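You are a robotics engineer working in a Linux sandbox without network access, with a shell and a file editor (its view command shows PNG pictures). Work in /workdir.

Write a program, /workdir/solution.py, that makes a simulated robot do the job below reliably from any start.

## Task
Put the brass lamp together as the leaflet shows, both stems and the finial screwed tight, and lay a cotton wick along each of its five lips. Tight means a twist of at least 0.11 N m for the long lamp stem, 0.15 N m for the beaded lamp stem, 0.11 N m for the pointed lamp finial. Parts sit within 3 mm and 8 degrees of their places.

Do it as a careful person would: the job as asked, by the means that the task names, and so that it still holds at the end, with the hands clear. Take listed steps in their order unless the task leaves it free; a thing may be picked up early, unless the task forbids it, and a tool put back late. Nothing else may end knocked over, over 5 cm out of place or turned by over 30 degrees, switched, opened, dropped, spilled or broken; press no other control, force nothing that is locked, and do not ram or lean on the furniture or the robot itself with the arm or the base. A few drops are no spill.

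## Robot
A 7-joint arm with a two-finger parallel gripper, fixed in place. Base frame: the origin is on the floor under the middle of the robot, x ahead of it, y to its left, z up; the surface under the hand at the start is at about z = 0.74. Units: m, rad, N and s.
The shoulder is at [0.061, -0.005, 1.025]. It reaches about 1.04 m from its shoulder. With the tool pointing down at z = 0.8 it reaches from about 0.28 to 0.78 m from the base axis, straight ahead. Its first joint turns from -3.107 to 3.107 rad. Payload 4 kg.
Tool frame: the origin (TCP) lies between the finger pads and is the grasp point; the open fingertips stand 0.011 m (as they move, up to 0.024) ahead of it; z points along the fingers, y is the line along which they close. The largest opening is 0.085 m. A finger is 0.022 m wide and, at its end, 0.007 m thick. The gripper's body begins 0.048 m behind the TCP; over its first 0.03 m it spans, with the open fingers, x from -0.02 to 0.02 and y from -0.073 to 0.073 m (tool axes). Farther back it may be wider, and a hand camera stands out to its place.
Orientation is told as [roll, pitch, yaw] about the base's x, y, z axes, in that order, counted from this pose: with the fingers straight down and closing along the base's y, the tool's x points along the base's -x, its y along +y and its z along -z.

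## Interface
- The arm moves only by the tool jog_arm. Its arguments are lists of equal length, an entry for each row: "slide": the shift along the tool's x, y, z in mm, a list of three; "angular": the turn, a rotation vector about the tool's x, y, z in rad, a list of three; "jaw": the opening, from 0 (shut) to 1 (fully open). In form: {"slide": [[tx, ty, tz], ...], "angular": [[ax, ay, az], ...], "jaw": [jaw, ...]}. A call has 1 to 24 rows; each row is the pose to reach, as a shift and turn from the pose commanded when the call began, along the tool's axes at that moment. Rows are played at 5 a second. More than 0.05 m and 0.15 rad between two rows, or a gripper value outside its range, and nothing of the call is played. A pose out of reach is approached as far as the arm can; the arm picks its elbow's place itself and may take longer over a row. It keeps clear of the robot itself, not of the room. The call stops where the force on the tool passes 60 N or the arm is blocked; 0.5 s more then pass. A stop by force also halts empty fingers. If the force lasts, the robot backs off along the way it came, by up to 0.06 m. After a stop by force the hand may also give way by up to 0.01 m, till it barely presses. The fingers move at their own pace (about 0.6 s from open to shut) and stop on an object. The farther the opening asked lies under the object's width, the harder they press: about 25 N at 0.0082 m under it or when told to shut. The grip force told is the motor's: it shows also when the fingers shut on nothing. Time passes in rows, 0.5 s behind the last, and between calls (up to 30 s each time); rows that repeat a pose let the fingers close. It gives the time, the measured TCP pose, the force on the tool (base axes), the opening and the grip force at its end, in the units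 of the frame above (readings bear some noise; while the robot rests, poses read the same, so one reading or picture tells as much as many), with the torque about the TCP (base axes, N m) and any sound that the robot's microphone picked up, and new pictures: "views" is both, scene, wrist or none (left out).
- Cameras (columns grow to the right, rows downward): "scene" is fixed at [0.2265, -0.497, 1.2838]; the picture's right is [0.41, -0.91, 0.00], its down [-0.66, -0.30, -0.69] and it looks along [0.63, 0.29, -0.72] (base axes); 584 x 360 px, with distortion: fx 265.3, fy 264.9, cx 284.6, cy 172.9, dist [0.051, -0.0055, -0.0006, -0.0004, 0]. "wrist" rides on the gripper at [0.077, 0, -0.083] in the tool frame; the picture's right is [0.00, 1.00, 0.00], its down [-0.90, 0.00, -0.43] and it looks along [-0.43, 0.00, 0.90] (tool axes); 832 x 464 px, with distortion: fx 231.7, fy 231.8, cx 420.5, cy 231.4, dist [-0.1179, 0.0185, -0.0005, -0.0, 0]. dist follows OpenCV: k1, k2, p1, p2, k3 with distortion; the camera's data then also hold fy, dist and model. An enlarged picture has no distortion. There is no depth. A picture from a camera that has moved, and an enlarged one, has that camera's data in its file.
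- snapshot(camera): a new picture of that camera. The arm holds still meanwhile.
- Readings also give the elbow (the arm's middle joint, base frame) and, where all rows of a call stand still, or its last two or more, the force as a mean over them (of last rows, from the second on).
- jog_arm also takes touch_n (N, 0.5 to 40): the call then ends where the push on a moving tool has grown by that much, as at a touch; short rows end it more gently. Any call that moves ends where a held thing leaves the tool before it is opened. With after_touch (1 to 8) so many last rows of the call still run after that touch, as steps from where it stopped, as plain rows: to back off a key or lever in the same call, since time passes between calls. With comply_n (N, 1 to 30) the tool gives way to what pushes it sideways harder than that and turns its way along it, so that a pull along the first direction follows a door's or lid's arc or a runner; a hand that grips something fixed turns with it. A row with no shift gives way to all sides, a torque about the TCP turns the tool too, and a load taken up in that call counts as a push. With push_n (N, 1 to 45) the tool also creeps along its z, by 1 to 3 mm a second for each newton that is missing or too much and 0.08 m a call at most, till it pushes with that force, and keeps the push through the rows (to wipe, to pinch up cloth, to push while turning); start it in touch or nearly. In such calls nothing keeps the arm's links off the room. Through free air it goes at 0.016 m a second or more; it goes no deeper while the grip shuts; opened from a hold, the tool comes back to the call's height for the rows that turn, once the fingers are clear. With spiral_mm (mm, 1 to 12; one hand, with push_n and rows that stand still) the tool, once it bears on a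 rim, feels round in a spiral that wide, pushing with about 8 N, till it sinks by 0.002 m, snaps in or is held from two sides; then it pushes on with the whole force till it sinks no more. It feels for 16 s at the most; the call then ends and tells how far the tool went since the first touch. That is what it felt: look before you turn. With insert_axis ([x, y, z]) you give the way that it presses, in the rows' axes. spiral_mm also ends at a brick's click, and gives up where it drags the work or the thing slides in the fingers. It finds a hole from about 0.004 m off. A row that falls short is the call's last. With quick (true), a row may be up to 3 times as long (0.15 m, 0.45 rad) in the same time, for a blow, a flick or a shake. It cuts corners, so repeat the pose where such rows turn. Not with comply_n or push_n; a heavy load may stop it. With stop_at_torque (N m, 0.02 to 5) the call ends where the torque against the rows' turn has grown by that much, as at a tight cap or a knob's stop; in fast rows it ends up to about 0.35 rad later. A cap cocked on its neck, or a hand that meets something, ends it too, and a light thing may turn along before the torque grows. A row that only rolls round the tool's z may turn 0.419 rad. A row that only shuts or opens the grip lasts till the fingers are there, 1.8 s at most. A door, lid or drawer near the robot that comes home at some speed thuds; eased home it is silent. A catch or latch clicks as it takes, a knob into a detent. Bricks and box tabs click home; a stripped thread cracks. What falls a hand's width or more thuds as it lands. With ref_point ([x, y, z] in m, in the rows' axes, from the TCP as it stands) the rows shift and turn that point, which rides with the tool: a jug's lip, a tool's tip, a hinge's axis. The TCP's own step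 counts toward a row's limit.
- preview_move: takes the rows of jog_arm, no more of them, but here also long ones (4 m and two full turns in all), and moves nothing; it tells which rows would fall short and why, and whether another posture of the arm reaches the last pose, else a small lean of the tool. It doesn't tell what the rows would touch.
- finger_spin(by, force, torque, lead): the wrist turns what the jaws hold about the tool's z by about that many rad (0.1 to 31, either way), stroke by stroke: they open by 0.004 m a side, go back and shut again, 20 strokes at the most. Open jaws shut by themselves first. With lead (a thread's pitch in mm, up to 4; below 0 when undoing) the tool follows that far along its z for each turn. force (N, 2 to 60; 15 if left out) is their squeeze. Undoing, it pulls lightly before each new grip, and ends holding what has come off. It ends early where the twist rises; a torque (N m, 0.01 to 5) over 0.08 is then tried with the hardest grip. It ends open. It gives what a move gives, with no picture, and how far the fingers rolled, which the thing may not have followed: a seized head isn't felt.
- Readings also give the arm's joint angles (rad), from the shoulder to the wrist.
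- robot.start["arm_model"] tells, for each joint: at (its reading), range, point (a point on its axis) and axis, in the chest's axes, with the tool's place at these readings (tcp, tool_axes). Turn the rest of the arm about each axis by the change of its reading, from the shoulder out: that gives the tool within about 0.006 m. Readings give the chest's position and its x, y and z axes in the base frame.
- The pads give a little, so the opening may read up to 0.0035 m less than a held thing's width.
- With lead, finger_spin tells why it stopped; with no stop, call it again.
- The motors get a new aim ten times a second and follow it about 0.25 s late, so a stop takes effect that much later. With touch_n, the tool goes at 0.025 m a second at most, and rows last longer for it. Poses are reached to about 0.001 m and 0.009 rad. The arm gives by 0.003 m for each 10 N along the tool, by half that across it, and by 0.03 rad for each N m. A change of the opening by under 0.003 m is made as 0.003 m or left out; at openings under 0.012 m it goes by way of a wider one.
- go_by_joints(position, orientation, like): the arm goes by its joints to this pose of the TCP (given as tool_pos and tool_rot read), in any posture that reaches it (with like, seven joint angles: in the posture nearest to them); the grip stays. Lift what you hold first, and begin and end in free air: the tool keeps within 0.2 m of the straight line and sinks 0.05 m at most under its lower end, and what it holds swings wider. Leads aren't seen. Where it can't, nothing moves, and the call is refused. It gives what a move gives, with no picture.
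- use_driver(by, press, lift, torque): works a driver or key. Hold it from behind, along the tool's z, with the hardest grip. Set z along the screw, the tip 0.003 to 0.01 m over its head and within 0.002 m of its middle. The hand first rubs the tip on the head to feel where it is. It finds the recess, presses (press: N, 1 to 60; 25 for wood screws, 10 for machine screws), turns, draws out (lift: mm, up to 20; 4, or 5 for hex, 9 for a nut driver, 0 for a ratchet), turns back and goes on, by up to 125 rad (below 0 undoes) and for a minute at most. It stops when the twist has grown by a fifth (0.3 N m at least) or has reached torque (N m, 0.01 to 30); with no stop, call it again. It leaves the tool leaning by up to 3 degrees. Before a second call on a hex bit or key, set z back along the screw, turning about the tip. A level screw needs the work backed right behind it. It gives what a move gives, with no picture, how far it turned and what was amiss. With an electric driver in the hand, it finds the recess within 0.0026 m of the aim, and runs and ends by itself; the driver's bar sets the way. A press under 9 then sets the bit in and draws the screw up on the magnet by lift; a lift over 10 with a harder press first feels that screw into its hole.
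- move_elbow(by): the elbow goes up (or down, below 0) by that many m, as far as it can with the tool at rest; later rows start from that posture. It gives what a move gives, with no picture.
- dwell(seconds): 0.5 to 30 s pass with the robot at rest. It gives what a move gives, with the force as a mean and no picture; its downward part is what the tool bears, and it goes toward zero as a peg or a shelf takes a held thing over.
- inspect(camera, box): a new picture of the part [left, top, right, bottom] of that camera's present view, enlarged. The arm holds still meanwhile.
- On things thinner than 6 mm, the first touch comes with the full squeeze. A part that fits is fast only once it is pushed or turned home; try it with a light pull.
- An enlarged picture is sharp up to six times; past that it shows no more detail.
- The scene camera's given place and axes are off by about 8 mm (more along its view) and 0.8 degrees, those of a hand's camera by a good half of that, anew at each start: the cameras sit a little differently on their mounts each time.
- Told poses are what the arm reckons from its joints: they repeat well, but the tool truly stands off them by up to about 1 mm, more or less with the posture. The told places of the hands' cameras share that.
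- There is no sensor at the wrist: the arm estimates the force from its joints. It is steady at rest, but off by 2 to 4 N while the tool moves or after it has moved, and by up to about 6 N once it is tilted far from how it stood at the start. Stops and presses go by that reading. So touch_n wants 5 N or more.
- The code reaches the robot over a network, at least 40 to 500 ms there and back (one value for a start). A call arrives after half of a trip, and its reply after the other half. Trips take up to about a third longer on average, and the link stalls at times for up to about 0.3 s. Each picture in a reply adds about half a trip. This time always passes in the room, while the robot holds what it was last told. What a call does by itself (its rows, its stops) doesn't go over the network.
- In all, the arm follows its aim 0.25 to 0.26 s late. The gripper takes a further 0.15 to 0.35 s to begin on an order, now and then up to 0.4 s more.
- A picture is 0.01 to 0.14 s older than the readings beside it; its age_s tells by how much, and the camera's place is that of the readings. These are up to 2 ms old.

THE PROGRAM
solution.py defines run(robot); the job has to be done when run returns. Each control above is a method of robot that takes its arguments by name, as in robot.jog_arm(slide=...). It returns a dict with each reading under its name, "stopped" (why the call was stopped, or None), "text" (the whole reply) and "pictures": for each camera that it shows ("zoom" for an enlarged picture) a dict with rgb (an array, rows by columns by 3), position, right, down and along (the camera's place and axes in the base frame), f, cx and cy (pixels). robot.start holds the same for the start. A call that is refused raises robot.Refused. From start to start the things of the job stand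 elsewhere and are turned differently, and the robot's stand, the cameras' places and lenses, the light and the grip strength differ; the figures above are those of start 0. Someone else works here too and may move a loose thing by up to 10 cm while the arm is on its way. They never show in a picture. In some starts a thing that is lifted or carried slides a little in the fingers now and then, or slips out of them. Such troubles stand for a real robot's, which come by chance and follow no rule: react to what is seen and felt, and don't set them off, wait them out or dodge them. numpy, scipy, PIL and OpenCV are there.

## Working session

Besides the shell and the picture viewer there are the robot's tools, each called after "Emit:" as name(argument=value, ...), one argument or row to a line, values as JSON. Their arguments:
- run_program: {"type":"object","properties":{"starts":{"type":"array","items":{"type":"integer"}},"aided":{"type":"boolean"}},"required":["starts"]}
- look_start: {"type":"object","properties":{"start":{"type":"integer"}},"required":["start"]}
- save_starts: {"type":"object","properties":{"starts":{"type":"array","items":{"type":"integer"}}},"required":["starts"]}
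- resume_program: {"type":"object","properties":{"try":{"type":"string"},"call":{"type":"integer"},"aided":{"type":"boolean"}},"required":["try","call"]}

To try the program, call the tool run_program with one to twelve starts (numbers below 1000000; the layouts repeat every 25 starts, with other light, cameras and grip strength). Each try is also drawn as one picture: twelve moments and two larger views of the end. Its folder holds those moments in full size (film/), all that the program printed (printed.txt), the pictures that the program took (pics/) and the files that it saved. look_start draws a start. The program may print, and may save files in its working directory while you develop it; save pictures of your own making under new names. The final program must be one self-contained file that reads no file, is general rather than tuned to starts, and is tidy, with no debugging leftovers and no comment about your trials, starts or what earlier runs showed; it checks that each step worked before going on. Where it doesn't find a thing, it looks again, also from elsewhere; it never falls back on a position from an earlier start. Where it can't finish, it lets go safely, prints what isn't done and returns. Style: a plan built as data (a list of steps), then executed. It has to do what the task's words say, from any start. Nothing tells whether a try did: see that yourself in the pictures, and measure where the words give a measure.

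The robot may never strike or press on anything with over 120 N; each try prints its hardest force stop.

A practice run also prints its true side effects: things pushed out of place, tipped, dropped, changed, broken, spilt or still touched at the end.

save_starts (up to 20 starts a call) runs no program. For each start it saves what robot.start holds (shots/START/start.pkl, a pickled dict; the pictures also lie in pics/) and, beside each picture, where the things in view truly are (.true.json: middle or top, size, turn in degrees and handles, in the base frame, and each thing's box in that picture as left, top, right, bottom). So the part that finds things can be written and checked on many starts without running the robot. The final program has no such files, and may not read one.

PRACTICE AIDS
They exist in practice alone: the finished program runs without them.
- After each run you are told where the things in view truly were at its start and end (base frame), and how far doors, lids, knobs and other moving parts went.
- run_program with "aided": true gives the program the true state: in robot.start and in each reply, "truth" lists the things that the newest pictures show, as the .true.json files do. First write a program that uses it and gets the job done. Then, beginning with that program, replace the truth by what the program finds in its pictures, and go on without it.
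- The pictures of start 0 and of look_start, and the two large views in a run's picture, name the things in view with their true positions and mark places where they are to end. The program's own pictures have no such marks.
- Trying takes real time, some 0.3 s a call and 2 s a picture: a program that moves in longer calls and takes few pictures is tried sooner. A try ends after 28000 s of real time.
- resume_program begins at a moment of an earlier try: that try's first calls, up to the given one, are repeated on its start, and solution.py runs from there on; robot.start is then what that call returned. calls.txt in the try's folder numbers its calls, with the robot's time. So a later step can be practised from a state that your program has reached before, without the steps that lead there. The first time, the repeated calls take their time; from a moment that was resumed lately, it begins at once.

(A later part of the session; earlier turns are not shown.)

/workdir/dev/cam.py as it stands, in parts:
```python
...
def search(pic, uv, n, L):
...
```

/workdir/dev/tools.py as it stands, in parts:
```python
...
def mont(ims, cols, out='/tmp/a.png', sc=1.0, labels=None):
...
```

View /tmp/a.png

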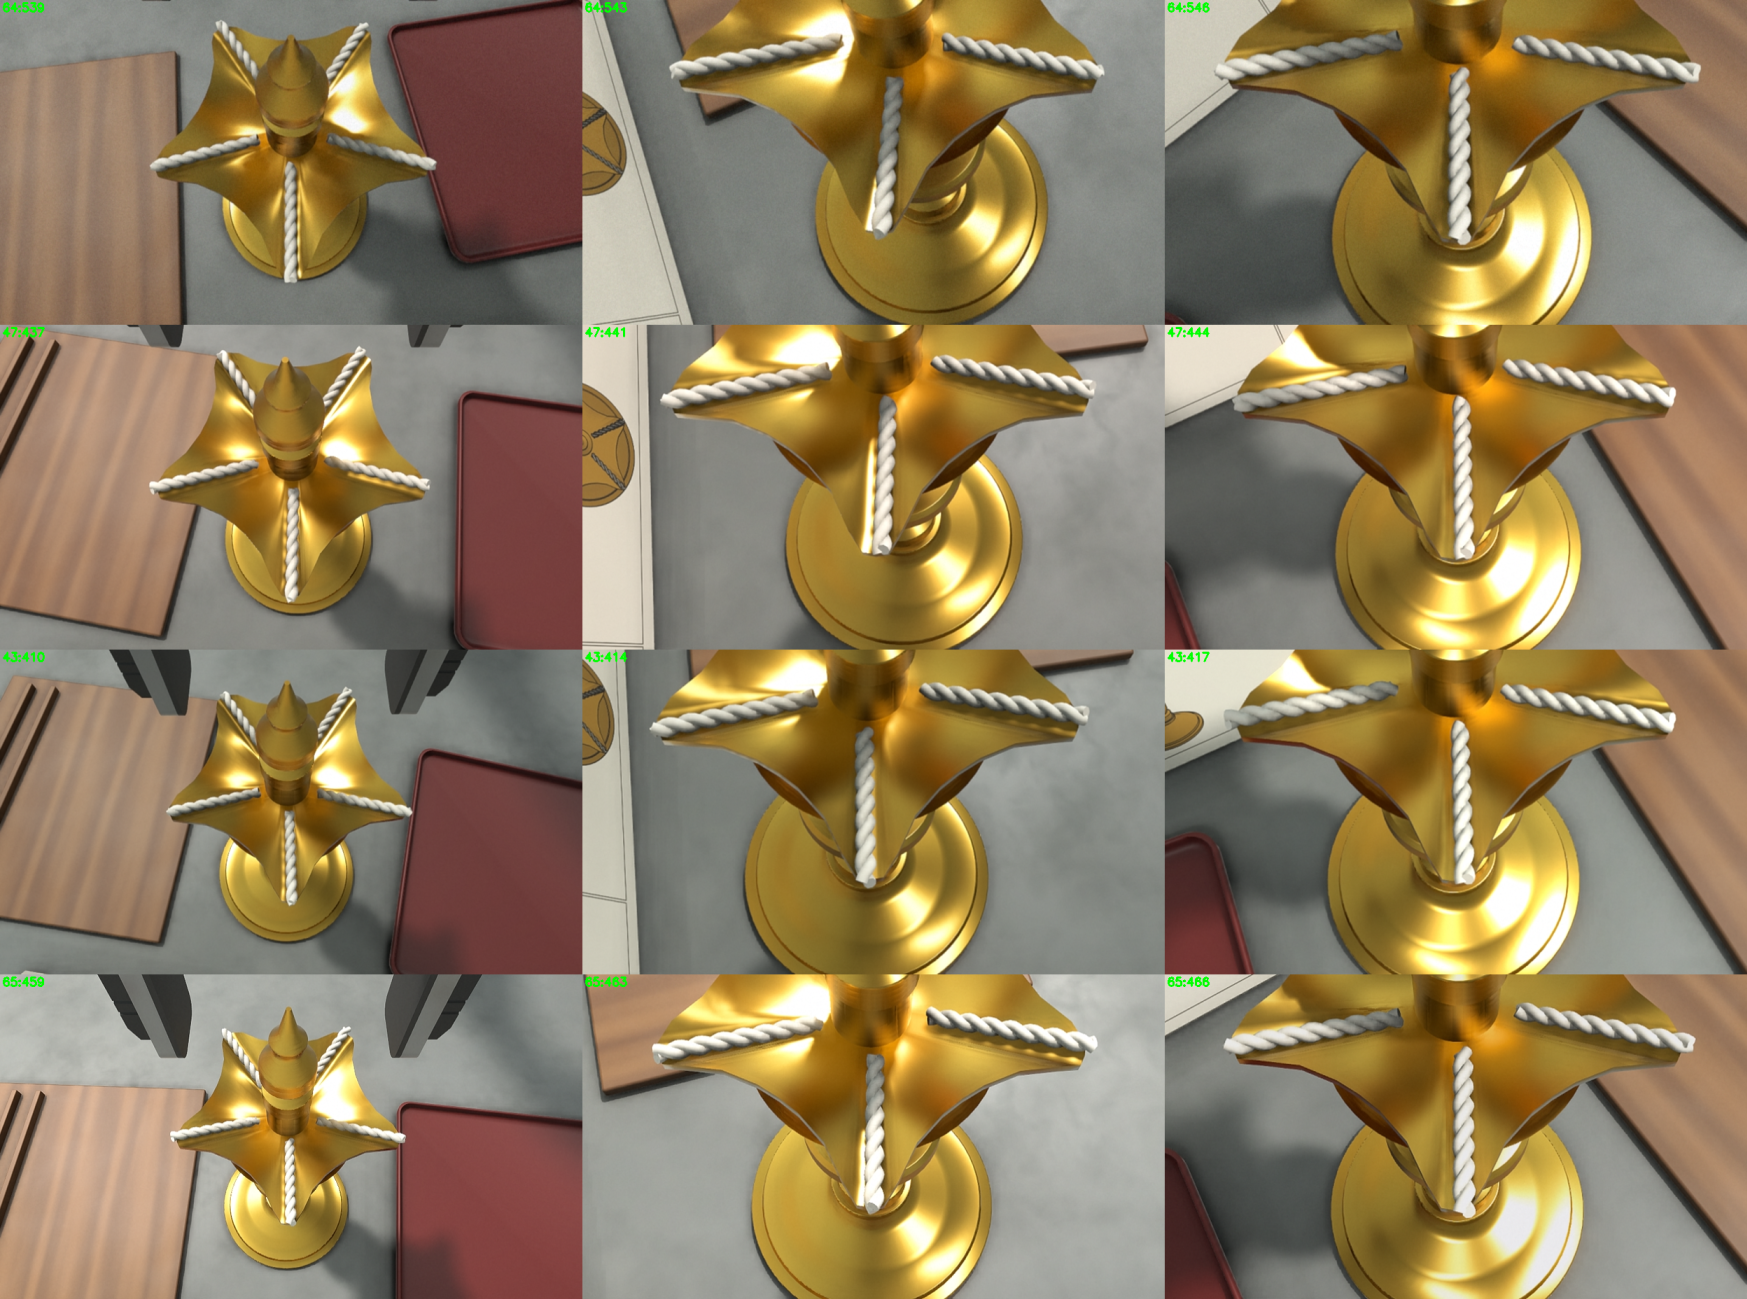

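```bash
cd /workdir; cp solution.py dev/final_v8.py; cat dev/dbg.py; cat dev/build.py; sed -n 150,189p dev/p2_arm.py; sed -n 1,40p dev/p2_arm.py
```

```text
# ================= DEBUG TAIL (not part of the final program)
import time as _time, pickle as _pickle, sys as _sys
np.set_printoptions(suppress=True, precision=2, linewidth=200)
_LOG = open('dbg.txt', 'w'); _N = [0]; _TRUTH = {}; _JOB = [None]; _VIEWS = []
_NAMES = {'lamp': 'lamp foot', 'long stem': 'long lamp stem', 'ring': 'lamp ring', 'beaded stem': 'beaded lamp stem', 'dish': 'round drip dish', 'bowl': 'star oil bowl', 'finial': 'pointed lamp finial'}
def _log(*a): print(f'[{_N[0]}]', *a, file=_LOG, flush=True)
def _shape_name(s): return next((k for k, v in globals().items() if v is s and k.isupper()), 'LAMP%d' % len(getattr(s, 'members', [])))
_LAST = {}; _REL = [None]; _T0 = [0]
def _watch(n, r):
    job = _JOB[0]; T = [t for t in r.get('truth', []) if 'centre' in t]
    if job is None or not T: return
    hand = Pose(r['tool_pos'], Rotation.from_euler('xyz', r['tool_rot']).as_matrix() @ FINGERS_DOWN) if 'tool_pos' in r else job.arm.hand
    near = None
    if job.held:
        key = _NAMES.get(job.held, 'cotton wick'); c = [t for t in T if t['name'] == key]
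        if c and job.arm.opening == 0 and r.get('width', 0) < job.arm.width + 0.003:
            near = min(c, key=lambda t: np.linalg.norm(hand.p - t['centre'])); rel = hand.inverse().apply(near['centre']) * 1000
            if _REL[0] is None or np.linalg.norm(rel - _REL[0]) > 2.0:
                _log('   INHAND' if _REL[0] is None else '   SLID', key, rel, 'tilt', near.get('tilt'), 'by', rel - (rel if _REL[0] is None else _REL[0]), 'z %.0f' % (hand.p[2] * 1000), 'dt %.1f' % (job.arm.reply['t'] - _T0[0])); _REL[0] = rel
    else: _REL[0] = None; _T0[0] = r.get('t', _T0[0])
    for t in T:
        if t['name'] == 'cotton wick' or 'napkin' in t['name']: continue
        c = np.array(t['centre']); old = _LAST.get(t['name']); _LAST[t['name']] = None if t is near else c
        if old is not None and t is not near and np.linalg.norm(c - old) > 0.008: _log('   MOVED', t['name'], old * 1000, c * 1000, 'tilt', t.get('tilt'), 'hand', hand.p * 1000)
class _Spy:
    def __init__(self, robot): self._r = robot; self.start = robot.start; self.Refused = robot.Refused
    def __getattr__(self, n):
        f = getattr(self._r, n)
        def g(**k):
            r = f(**k); _N[0] += 1
            if n in ('snapshot', 'inspect'):
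                _TRUTH.clear(); _TRUTH['all'] = r.get('truth', [])
            _watch(n, r)
            if r.get('stopped') or n == 'finger_spin' or 'out of reach' in r['text'] or 'sound' in r['text']:
                _log(n, 'STOP', str(r.get('stopped'))[:70], {a: r[a] for a in r if a in ('t', 'tool_pos', 'width', 'wrist_force', 'fingers rolled', 'strokes', 'sound', 'sounds')}, ('REACH ' + ' | '.join(l[:260] for l in r['text'].splitlines() if 'reach' in l) + str(r['joint angles']) + str(r['elbow']) + str(r['tool_rot'])) if 'out of reach' in r['text'] else '')
            return r
        return g
def _draw(view, shape, pose, screens=()):
    im = view.rgb.copy(); p, px, n = outline(view, shape, pose, screens)
    if len(p):
        sp = max(1.5, (0.35 if shape.colour == 'brass' else 1.2) * MM * view.scale(pose.p)); d, w = view.edges(px, n, sp, shape.colour)
        for q, dd, ww in zip(px, d, w): cv2.circle(im, (int(q[0] * 16), int(q[1] * 16)), 20, (0, 255, 255) if abs(dd) < sp / 2 and ww > 0.3 else (255, 0, 255), -1, cv2.LINE_AA, 4)
    return im
_fit0 = fit; _FITS = []
def fit(views, shape, pose, spread, search=2 * MM, screens=(), *a, **k):
    f = _fit0(views, shape, pose, spread, search, screens, *a, **k); _FITS.append((f, views[0], shape, screens)); return f
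def _report(tag):
    if not _FITS: return
    f, view, shape, screens = max(_FITS, key=lambda e: (e[0].quality - 0.35) * e[0].count); n = len(_FITS); _FITS.clear()
    mid = f.pose.apply(UP * shape.height / 2) if not isinstance(shape, Stack) else f.pose.apply(UP * 0.025)
    T = [t for t in _TRUTH.get('all', []) if 'centre' in t]
    t = min(T, key=lambda t: np.linalg.norm(mid - t['centre'])) if T else None
    _log(f'{tag} {_shape_name(shape)} q{f.quality:.2f} n{f.count} x{n}', f.pose.p * 1000, 'tilt %.1f' % np.degrees(f.pose.tilt), *((t['name'].split()[-1], (mid - t['centre']) * 1000, t.get('tilt')) if t else ()))
    cv2.imwrite(f'd{_N[0]:03d}_{tag}.jpg', _draw(view, shape, f.pose, screens)[::-1, ::-1, ::-1])
def _wrap(cls, name, after=None):
    f = getattr(cls, name)
    def g(self, *a, **k):
        _FITS.clear()
        try: return f(self, *a, **k)
        except Trouble as e: _log('TROUBLE', name, e); raise
        finally:
            _report(name)
            if after: after(self)
    setattr(cls, name, g)
for _n in ('identify', 'sight', 'measure', 'sight_lamp'):
    if hasattr(Job, _n): _wrap(Job, _n)
_wrap(Job, 'check_hold', lambda j: j.held and _log('   hold', j.hold.p * 1000, 'axis', j.hold.axis * 57.3, 'w', j.arm.width))
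_on0 = Job.on_stud
def _on(self, name):
    r = _on0(self, name); _report('on_stud'); _log('   on_stud', name, None if r is None else r.p * 1000); return r
Job.on_stud = _on
_settle0 = Arm.settle
def _settle(self, goal, *a):
    n = _N[0]; _settle0(self, goal, *a); m = self.hand.inverse() @ goal
    if np.linalg.norm(m.p) > 0.7 * MM: _log('settle', _N[0] - n, m.p * 1000, turn_vector(m.R) * 57.3)
Arm.settle = _settle
def _state(job): return dict(shapes={k: ([(_shape_name(s), p.p, p.R) for s, p in v.members] if isinstance(v, Stack) else _shape_name(v)) for k, v in job.shapes.items()}, places={k: (v.p, v.R) for k, v in job.places.items()}, mount=(job.arm.mount.p, job.arm.mount.R), table=job.table, back=job.back, laid=job.laid, call=_N[0], start={k: v for k, v in job.robot.start.items() if k != 'truth'})
def _step(k, text, step):
    def g(job, *a):
        _JOB[0] = job; _log('=====', k, text, 't', job.arm.reply['t'], 'cpu %.0f' % _time.process_time(), 'q', np.array(job.arm.reply['joint angles']))
        if not job.held: _pickle.dump(_state(job), open(f'state{k}.pkl', 'wb'))
        try: step(job, *a)
        except Trouble as e: _log('TROUBLE', text, e); raise
        if k == 1: _log('mount', job.arm.mount.p * 1000, turn_vector(job.arm.mount.R) * 57.3, job.places['lamp'].p * 1000)
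        if k == 0: _log({n: (p.p * 1000).round().tolist() for n, p in job.places.items()})
        _pickle.dump(_state(job), open(f'state{k + 1}.pkl', 'wb'))
    return g
PLAN = [(t, _step(k, t, s), a) for k, (t, s, a) in enumerate(PLAN)]
_run0 = run
def run(robot):
    import io, contextlib
    out = io.StringIO()
    with contextlib.redirect_stdout(out): _run0(_Spy(robot))
    lines = out.getvalue().splitlines(); _log('END', lines); print(len(lines), 'troubles;', lines[-1][:90] if lines else '')
_jaws0 = Arm.jaws
def _jaws(self, o):
    _jaws0(self, o); _log('   jaws %.1f -> %.1f' % (o * 1000, self.width * 1000), self.hand.p * 1000)
Arm.jaws = _jaws
_in0 = Job.in_lip
def _true_off(job, number):
    lip = job.lip(number); T = _TRUTH.get('all', [])
    foot = [t for t in T if t['name'] == 'star oil bowl']; W = [np.array(t['centre']) for t in T if t['name'] == 'cotton wick']
    if not W: return None
    w = min(W, key=lambda w: np.linalg.norm(w - lip.p)); return lip.inverse().apply(w) * 1000
def _in(self, number):
    r = _in0(self, number); _report('in_lip')
    _log('wick', number, *((r.apply(WICK.middle) * 1000, r.axis * 57.3) if r is not None else ('NONE',)), 'true', _true_off(self, number)); return r
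Job.in_lip = _in
if hasattr(Job, 'check_wick_hold'):
    _cw0 = Job.check_wick_hold
    def _cw(self):
        _FITS.clear(); h0 = self.hold; b = self.hold.apply(WICK.middle) * 1000; r = _cw0(self); v = _FITS[0][1]; _pickle.dump(dict(rgb=v.rgb, cam=(v.camera.p, v.camera.R), focal=v.focal, centre=v.centre, hand=(v.hand.p, v.hand.R), width=v.width, grey=self.arm.grey, distance=v.distance, hold=(h0.p, h0.R)), open(f'hold{_N[0]}.pkl', 'wb')); _report('wickhold'); r = r or self.hold
        _log('   wickhold', b, r.apply(WICK.middle) * 1000, r.axis * 57.3)
    Job.check_wick_hold = _cw
_lg0 = Job.let_go
def _lg(self, gap):
    if self.held.startswith('wick') and self.arm.hand.p[2] > 0.95:
        n = min(range(5), key=lambda n: np.linalg.norm(self.lip(n).p - self.arm.hand.p)); rel = self.lip(n).inverse() @ self.arm.hand @ self.hold
        _log('RELEASE', n, rel.apply(WICK.middle) * 1000, rel.axis * 57.3, 'roll %.1f' % (57.3 * self.arm.hand.R[2, 1]))
    _lg0(self, gap)
Job.let_go = _lg
import sys, os
D='/workdir/dev/'
def source(names): return ''.join(open(D+n+'.py').read() for n in names if os.path.exists(D+n+'.py'))
CORE=['p1_vision','p1b_parts','p2_arm','p3_job']
def module():
    import types
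    open('/tmp/core.py','w').write(source(CORE)); m=types.ModuleType('V'); exec(compile(source(CORE),'/tmp/core.py','exec'),m.__dict__); return m
if __name__=='__main__':
    open('/workdir/solution.py','w').write(source(CORE+sys.argv[1:])); compile(open('/workdir/solution.py').read(),'s','exec')
    def untangle(self, position):
        """Brings the elbow up and the wrist the right way round, if they are not, at a position in free air."""
        joints = self.reply['joint angles']
        if joints[5] < 0 or abs(joints[2]) > 1.2:
            raised = self.drawn_in(self.hand.shifted(UP * (position[2] - self.hand.p[2])))
            self.move(raised, Pose(position, self.hand.R))
            self.note(self.robot.go_by_joints(position=position, orientation=[0, 0, np.pi], like=ELBOW_UP))
            self.aim = self.hand

    def jaws(self, opening):
        self.opening = opening
        self.play([self.aim] * 4)

    def view(self, picture):
        """The picture, placed by the tool's reading so that what it shows lies in the tool's own reckoning."""
        view = View(picture, self.hand, self.width, self.grey)
        view.told.p = self.hand.p + view.told.R @ self.bracket.R.T @ self.bracket.p
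        view.camera = view.told @ self.mount
        return view

    def look(self):
        return self.view(self.robot.snapshot(camera='wrist')['pictures']['wrist'])

    def framing(self, hand, opening):
        """The hand camera as it would stand at that pose."""
        frame = copy.copy(self.lens)
        frame.camera, frame.hand, frame.width = hand @ self.bracket @ self.mount, hand, opening
        return frame

    def zoom(self, points):
        """An enlarged picture that takes in the points."""
        frame = self.framing(self.hand, self.width)
        pixels = frame.project(points)
        low, high = pixels.min(0), pixels.max(0)
        half = frame.size * np.clip(np.max((high - low + 16) / frame.size), 1 / 6, 0.7) / 2
        middle = np.clip((low + high) / 2, half, frame.size - half)
        box = [int(v) for v in np.r_[middle - half, middle + half]]
        view = self.view(self.robot.inspect(camera='wrist', box=box)['pictures']['zoom'])
        view.distance = view.camera.p[2] - points[:, 2].mean()
        return view


# ---------------------------------------------------------------- the arm

FULL_OPENING = 0.085
UPPER_ARM, FOREARM, WRIST_LENGTH = 0.42, 0.314, 0.31
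WRIST_REACH, WRIST_BEND = 0.715, 1.96
ELBOW_UP = [0, 0.3, 0, 1.4, 0, 1.4, 0]


class Trouble(Exception):
    """A step did not come out as it should."""


def hand_pose(position, yaw, lean=(0.0, 0.0, 0.0)):
    """The tool with its fingers down; at yaw 0 its camera is on the side of -x."""
    return Pose(position, turn(lean) @ turn(yaw * UP) @ FINGERS_DOWN)


def yaw_and_lean(hand):
    lean = turn_onto(-UP, hand.axis)
    return Pose(hand.p, lean.T @ hand.R @ FINGERS_DOWN).yaw, turn_vector(lean)


class Arm:
    """Moves the tool to poses in the base frame and takes the hand camera's pictures."""

    def __init__(self, robot):
        self.robot = robot
        self.mount = Pose([0, 0, 0])
        self.shoulder = np.add(robot.start['chest position'], robot.start['arm_model']['point'][1])
        self.note(robot.start)
        self.aim, self.opening = self.hand, min(self.width, FULL_OPENING)
        self.lens = View(robot.start['pictures']['wrist'])
        self.bracket = self.hand.inverse() @ self.lens.told
        pixels = self.lens.colours[::4, ::4].reshape(-1, 3)
        plain = pixels[(pixels.min(1) > 0.75 * pixels.max(1)) & (pixels.min(1) > 30)]
        self.grey = np.median(plain / plain[:, 1:2], axis=0) if len(plain) else np.ones(3)

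    def note(self, reply):
```

```bash
cd /workdir; python3 dev/build.py dbg; cat dev/ev.sh
```

```text
#!/bin/bash
# events of runs
for r in "$@"; do echo "--- $r"; grep -E "\] wick [0-9]|TROUBLE|SLID|MOVED|INJECT|left the|REACH" /workdir/runs/$r/dbg.txt | grep -v injected | awk '{k=$1 " " $2; if ($2=="TROUBLE" && k==last) next; last=k; print}' | sed -E 's/ +/ /g; s/stopped in row//; s/; the commanded pose.*//; s/\[ /[/g; s/(\.[0-9])[0-9]/\1/g' | cut -c1-${W:-130}; done
```

Emit:
run_program(
  starts=[63],
  aided=true,
)

```text
start 63: the program ran to its end; ended at 1116 s after 428 calls; force stops 0; side effects: none; picture: runs/056_start63/film.png
truly, at the start (base frame, m): lamp foot middle [0.582, 0.157, 0.765], turned -81.0 degrees; lamp ring middle [0.553, 0.443, 0.752], turned 82.0 degrees; round drip dish middle [0.509, -0.028, 0.757], turned -57.0 degrees; star oil bowl middle [0.698, -0.04, 0.761], turned -95.0 degrees; cotton wick middle [0.513, -0.153, 0.76], turned -90.0 degrees; cotton wick middle [0.559, -0.153, 0.76], turned -90.0 degrees; cotton wick middle [0.605, -0.153, 0.76], turned -90.0 degrees; long lamp stem middle [0.656, 0.317, 0.79], turned 82.0 degrees; beaded lamp stem middle [0.672, 0.426, 0.798], turned 82.0 degrees; pointed lamp finial middle [0.537, 0.334, 0.777], turned 82.0 degrees; wick board middle [0.605, -0.075, 0.749], turned -90.0 degrees; lamp stem tray middle [0.605, 0.38, 0.746], turned -98.0 degrees
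truly, at the end (base frame, m): lamp foot middle [0.583, 0.157, 0.765], turned -81.0 degrees; lamp ring middle [0.583, 0.157, 0.858], turned 66.0 degrees; round drip dish middle [0.582, 0.157, 0.931], turned -40.0 degrees; star oil bowl middle [0.588, 0.16, 0.953], turned -63.0 degrees; cotton wick middle [0.619, 0.176, 0.952], turned 27.0 degrees; cotton wick middle [0.611, 0.129, 0.952], turned 136.0 degrees; cotton wick middle [0.577, 0.196, 0.952], turned 99.0 degrees; cotton wick middle [0.566, 0.124, 0.952], turned 63.0 degrees; cotton wick middle [0.545, 0.165, 0.952], turned 171.0 degrees; long lamp stem middle [0.583, 0.157, 0.828], turned 71.0 degrees; beaded lamp stem middle [0.583, 0.157, 0.92], turned 45.0 degrees; pointed lamp finial middle [0.583, 0.157, 0.999], turned -154.0 degrees
2 troubles; screw the beaded stem on: not found: beaded stem
```

```bash
cd /workdir; python3 dev/build.py; cmp solution.py dev/final_v8.py && echo "clean build restored"; grep -E "mount|TROUBLE|END|MOVED|SLID" runs/056_start63/dbg.txt | cut -c1-220; grep -E " q0\.[0-9]+" runs/056_start63/dbg.txt | awk '{print $2,$3,$4}' | sort | awk '{k=$1" "$2; a[k]=a[k]" "substr($3,2)} END{for(k in a) print k":"a[k]}' | sort | cut -c1-200
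```

```text
clean build restored
[32] mount [2.05 1.19 6.58] [ 0.1  -0.23 -0.65] [583.87 156.5  738.4 ]
[129] TROUBLE screw the beaded stem on the beaded stem is not seen on its seat
[160] TROUBLE screw the beaded stem on not found: beaded stem
[291]    SLID cotton wick [ 0.71 -1.   20.73] tilt 17 by [ 1.91 -1.74 -0.15] z 1076 dt 2.0
[321]    SLID cotton wick [ 2.32 -0.9  20.5 ] tilt 8 by [-2.08 -0.47 -0.72] z 1078 dt 2.2
[322]    SLID cotton wick [ 2.53  1.68 19.72] tilt 12 by [ 0.21  2.58 -0.78] z 1066 dt 7.0
[345]    SLID cotton wick [ 3.35 -0.18 21.3 ] tilt 17 by [ 2.44 -0.31 -0.83] z 1066 dt 6.9
[369]    SLID cotton wick [ 2.5  -1.41 20.86] tilt 9 by [-1.27 -1.85  0.19] z 1078 dt 2.1
[428] END ['screw the beaded stem on: the beaded stem is not seen on its seat', 'screw the beaded stem on: not found: beaded stem']
check_hold BEADED_STEM: 0.67 0.67 0.72 0.72
check_hold BOWL: 0.63 0.66 0.70 0.75
check_hold DISH: 0.75 0.84 0.86 0.87
check_hold FINIAL: 0.56 0.64 0.64 0.65
check_hold LONG_STEM: 0.62 0.68 0.69 0.75
check_hold RING: 0.75 0.82 0.89 0.89
identify BEADED_STEM: 0.20 0.62
identify BOWL: 0.93
identify DISH: 0.77
identify FINIAL: 0.77
identify LAMP1: 0.75
identify LONG_STEM: 0.69
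identify RING: 0.81
identify WICK: 0.63 0.75 0.78 0.79 0.82 0.88
in_lip WICK: 0.21 0.75 0.78 0.79 0.79 0.81 0.81 0.82 0.82 0.84 0.84
measure BEADED_STEM: 0.67
measure BOWL: 0.74
measure DISH: 0.66
measure FINIAL: 0.75
measure LONG_STEM: 0.64
measure RING: 0.59
measure WICK: 0.80 0.86 0.87 0.88 0.89
on_stud BEADED_STEM: 0.35 0.36 0.56 0.58
on_stud BOWL: 0.76
on_stud DISH: 0.71
on_stud FINIAL: 0.74 0.80
on_stud LONG_STEM: 0.57 0.60
on_stud RING: 0.83
sight BEADED_STEM: 0.72 0.74
sight BOWL: 0.77 0.85
sight DISH: 0.74 0.79
sight FINIAL: 0.89 0.90
sight LAMP1: 0.64 0.72 0.73 0.75 0.76 0.78 0.79 0.86 0.89 0.95
sight LONG_STEM: 0.71 0.73
sight RING: 0.81 0.92
sight WICK: 0.79 0.80 0.81 0.82 0.82 0.85 0.88 0.88 0.89 0.89
sight_lamp LAMP1: 0.66 0.67 0.75
sight_lamp LAMP2: 0.64 0.70
sight_lamp LAMP3: 0.51 0.66 0.67 0.69 0.70
sight_lamp LAMP4: 0.55 0.64
sight_lamp LAMP5: 0.64 0.66
sight_lamp LAMP6: 0.65 0.69 0.81
sight_lamp LAMP7: 0.39 0.40 0.43 0.44 0.45 0.48 0.49 0.51 0.57 0.59 0.59 0.59 0.60 0.61 0.61 0.61 0.62 0.64 0.64 0.64 0.66
wickhold WICK: 0.41 0.49 0.55 0.56 0.72
```

```bash
cd /workdir; for r in $(ls -d runs/04[5-9]_* runs/05[0-4]_* 2>/dev/null); do [ -f $r/dbg.txt ] && echo $r $(grep -E "sight_lamp LAMP7" $r/dbg.txt | awk '{print substr($4,2)}' | sort -n | awk '{a[NR]=$1} END{print NR, a[1], a[int(NR/2)+1], a[NR]}') $(grep mount $r/dbg.txt | cut -c1-90); done | tail -40
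```

```text
runs/045_start31 21 0.65 0.72 0.80
runs/046_start32 24 0.60 0.69 0.80 [32] mount [ 1.81 2.75 -0.8 ] [ 0.46 -0.34 -0.32] [591.6 101.04 740.05]
runs/046_start34 27 0.67 0.75 0.84 [32] mount [-2.97 -3.21 5.54] [ 0.3 -0.12 0.41] [521.49 -56.29 739.44]
runs/046_start35 21 0.65 0.74 0.81 [32] mount [1.92 3.23 2.85] [0.35 0.2 0.23] [583.26 -45.54 739.76]
runs/046_start36 21 0.59 0.70 0.83 [31] mount [ 3.15 -0.4 -7.3 ] [ 0.25 0.12 -0.02] [652.74 16.11 739.43]
runs/046_start50 26 0.64 0.72 0.86 [37] mount [0.29 9.18 4.93] [-0.29 0.2 0.01] [574.81 -60.28 738.92]
runs/046_start51 17 0.61 0.68 0.75 [36] mount [ 1.31 4.17 -3.06] [ 0.62 -0.43 -0.15] [ 570.62 -107.25 739.1 ]
runs/046_start52 0 [31] mount [-3.64 -0.26 5.12] [-0.49 0.31 -0.74] [641.33 51.16 739.4 ]
runs/046_start53 23 0.57 0.70 0.81 [37] mount [ 2.3 -1.84 0.15] [-0.07 0.03 0.22] [600.84 -12.09 739.4 ]
runs/047_start35 35 0.68 0.74 0.80
runs/048_start51 25 0.60 0.68 0.79 [36] mount [ 1.41 3.95 -3.28] [ 0.56 -0.46 -0.14] [ 570.68 -107.29 739.31]
runs/048_start52 25 0.66 0.76 0.85 [31] mount [-3.24 0.66 5.3 ] [-0.31 0.25 -0.82] [641.35 51.23 739.29]
runs/048_start53 22 0.61 0.74 0.85 [38] mount [ 2.23 -1.8 0.17] [-0.05 0.05 0.2 ] [600.81 -12.09 739.37]
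runs/048_start54 22 0.68 0.74 0.84 [32] mount [2.42 0.7 4.66] [-0.06 -0.13 -0.05] [586.1 154.55 739.16]
runs/048_start55 24 0.60 0.69 0.77 [31] mount [-3.69 -1.92 -0.82] [-0.3 0.16 0.01] [632.78 56.5 739.16]
runs/048_start56 28 0.52 0.67 0.79 [31] mount [ 2.18 6. -3.92] [-0.25 0.12 0.34] [ 588.54 -109.99 738.95]
runs/048_start57 21 0.55 0.66 0.84 [32] mount [-2.39 1.74 -8.05] [-0.11 0.5 0.05] [592.14 101.12 740.01]
runs/048_start58 23 0.63 0.71 0.77 [37] mount [ 1.52 3.74 -2.29] [-0.17 0.38 -0.31] [650.89 -54.55 739.95]
runs/049_start26 25 0.64 0.75 0.86 [32] mount [-2.3 -7.15 8.45] [0.08 0.01 0.04] [ 570.52 -108.25 739.57]
runs/049_start59 21 0.67 0.74 0.84 [37] mount [ 0.87 0.23 14.61] [ 0.48 -0.63 0.26] [521.86 -56.27 738.09]
runs/049_start60 22 0.68 0.78 0.83 [32] mount [ 1.19 -2.34 -2.17] [ 0.13 0.48 -0.5 ] [584.14 -44. 740.03]
runs/049_start61 21 0.59 0.71 0.81 [31] mount [ 3.7 -1.25 1.13] [-0.07 -0.1 -0.33] [653.63 16.42 738.97]
runs/049_start75 21 0.60 0.71 0.88 [32] mount [-0.15 -2.89 -0.35] [0.09 0.15 0.12] [576.2 -59.76 739.33]
runs/049_start76 25 0.63 0.71 0.79 [31] mount [-3.49 -2.95 -3.45] [-0.33 0.08 0.01] [ 570.3 -107.8 739.43]
runs/049_start77 26 0.68 0.74 0.80 [31] mount [0.8 1.58 0.51] [ 0.16 0.28 -0.11] [641.43 50.47 739.46]
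runs/049_start78 21 0.55 0.61 0.73 [32] mount [ 2.12 -1.06 -7.7 ] [-0.11 0.17 -0.1 ] [600.86 -12.65 739.19]
runs/049_start79 21 0.62 0.70 0.84 [32] mount [0.82 3.6 0.07] [0.28 0.03 0.39] [585.73 153.56 739.81]
runs/049_start80 26 0.71 0.76 0.82 [31] mount [ 1.07 -3.99 1.81] [0.22 0.09 0.55] [632.48 55.94 739.42]
runs/052_start14 21 0.65 0.70 0.85 [31] mount [ 1.19 -3.8 6.95] [-0.18 -0.17 0.22] [687.35 -98.2 739.45]
runs/052_start16 22 0.64 0.71 0.78 [31] mount [-1.26 3.7 -7.04] [-0.55 0.15 -0.28] [634.07 48.87 738.85]
runs/052_start21 27 0.60 0.69 0.85 [31] mount [-3.62 -0.88 -3.39] [-0.56 -0.18 0.29] [598.16 11.35 738.77]
runs/054_start14 33 0.65 0.71 0.85
```

```bash
cd /workdir; grep -E "sight_lamp LAMP[37]|on_stud BEADED" runs/056_start63/dbg.txt | cut -c1-140; python3 - <<'E'
import re,sys,cv2
sys.path.insert(0,'/workdir/dev'); import tools
L=[l for l in open('/workdir/runs/056_start63/dbg.txt') if re.search('sight_lamp LAMP7|on_stud BEADED',l)]
rows=[(float(re.search(r' q(0\.\d+)',l)[1]),int(re.match(r'\[(\d+)',l)[1]),l.split()[1]) for l in L]
rows.sort()
ims=[cv2.imread(f'/workdir/runs/056_start63/d{n:03d}_{t}.jpg')[:,:,::-1] for q,n,t in rows[:6]]
tools.mont(ims,2,sc=1.0,labels=[f'{n} {t} {q}' for q,n,t in rows[:6]])
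E
```

```text
[118] sight_lamp LAMP3 q0.51 n298 x1 [584.2  156.3  738.54] tilt 0.2 foot [ 1.19 -0.78 -1.46] 0
[129] sight_lamp LAMP3 q0.70 n397 x1 [584.09 157.13 738.39] tilt 0.1 foot [ 1.08  0.1  -1.61] 0
[129] on_stud BEADED_STEM q0.36 n275 x3 [584.29 156.36 869.81] tilt 0.3 stem [ 1.13 -0.48 -0.44] 0
[132] sight_lamp LAMP3 q0.67 n396 x1 [584.17 157.06 738.4 ] tilt 0.1 foot [ 1.16  0.02 -1.6 ] 0
[132] on_stud BEADED_STEM q0.35 n276 x3 [584.37 156.25 869.63] tilt 0.5 stem [ 1.14 -0.34 -0.62] 0
[163] sight_lamp LAMP3 q0.69 n399 x1 [584.14 157.39 738.41] tilt 0.1 foot [ 1.12  0.34 -1.59] 0
[163] on_stud BEADED_STEM q0.58 n277 x3 [584.14 156.57 869.42] tilt 0.6 stem [ 1.12 -0.98 -0.83] 0
[176] sight_lamp LAMP3 q0.66 n399 x1 [584.38 156.85 738.39] tilt 0.1 foot [ 1.36 -0.19 -1.61] 0
[176] on_stud BEADED_STEM q0.56 n276 x3 [584.32 156.1  865.33] tilt 0.6 stem [ 1.35 -1.46 -0.92] 0
[264] sight_lamp LAMP7 q0.60 n662 x21 [584.86 156.52 738.42] tilt 0.2 foot [ 1.84 -0.39 -1.58] 0
[294] sight_lamp LAMP7 q0.64 n596 x21 [584.86 156.67 738.46] tilt 0.3 foot [ 1.82 -0.23 -1.54] 0
[296] sight_lamp LAMP7 q0.61 n466 x1 [584.13 156.65 738.39] tilt 0.1 foot [ 1.12 -0.32 -1.61] 0
[306] sight_lamp LAMP7 q0.61 n664 x21 [584.81 156.38 738.41] tilt 0.2 foot [ 1.78 -0.52 -1.59] 0
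[323] sight_lamp LAMP7 q0.40 n591 x21 [585.41 156.3  738.37] tilt 0.2 foot [ 2.33 -0.66 -1.63] 0
[325] sight_lamp LAMP7 q0.48 n472 x1 [585.34 156.52 738.36] tilt 0.0 foot [ 2.32 -0.46 -1.64] 0
[333] sight_lamp LAMP7 q0.43 n661 x21 [585.38 157.31 738.43] tilt 0.2 foot [ 2.3   0.31 -1.57] 0
[346] sight_lamp LAMP7 q0.66 n596 x21 [584.01 156.93 738.61] tilt 0.1 foot [ 1.07 -0.08 -1.39] 0
[348] sight_lamp LAMP7 q0.64 n472 x1 [583.81 156.6  738.43] tilt 0.1 foot [ 0.83 -0.41 -1.57] 0
[356] sight_lamp LAMP7 q0.59 n664 x21 [584.27 156.69 738.49] tilt 0.1 foot [ 1.33 -0.32 -1.51] 0
[371] sight_lamp LAMP7 q0.49 n603 x21 [585.31 157.79 738.32] tilt 0.2 foot [ 2.25  0.74 -1.68] 0
[373] sight_lamp LAMP7 q0.51 n480 x1 [584.86 157.13 738.39] tilt 0.0 foot [ 1.85  0.12 -1.61] 0
[382] sight_lamp LAMP7 q0.45 n667 x21 [584.36 157.54 738.51] tilt 0.1 foot [ 1.32  0.5  -1.49] 0
[398] sight_lamp LAMP7 q0.62 n608 x21 [584.04 157.37 738.48] tilt 0.2 foot [ 1.03  0.28 -1.52] 0
[400] sight_lamp LAMP7 q0.64 n471 x1 [583.71 157.33 738.4 ] tilt 0.1 foot [ 0.71  0.3  -1.6 ] 0
[409] sight_lamp LAMP7 q0.59 n673 x21 [584.2  157.74 738.42] tilt 0.3 foot [ 1.2   0.61 -1.58] 0
[412] sight_lamp LAMP7 q0.59 n664 x21 [584.11 157.51 738.37] tilt 0.3 foot [ 1.11  0.38 -1.63] 0
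[415] sight_lamp LAMP7 q0.57 n664 x21 [584.07 156.88 738.47] tilt 0.2 foot [ 1.15 -0.13 -1.53] 0
[418] sight_lamp LAMP7 q0.61 n656 x21 [584.75 156.43 738.43] tilt 0.2 foot [ 1.72 -0.48 -1.57] 0
[423] sight_lamp LAMP7 q0.39 n660 x21 [585.3  157.56 738.47] tilt 0.2 foot [ 2.22  0.56 -1.53] 0
[426] sight_lamp LAMP7 q0.44 n661 x21 [584.51 157.37 738.39] tilt 0.1 foot [ 1.48  0.32 -1.61] 0
```

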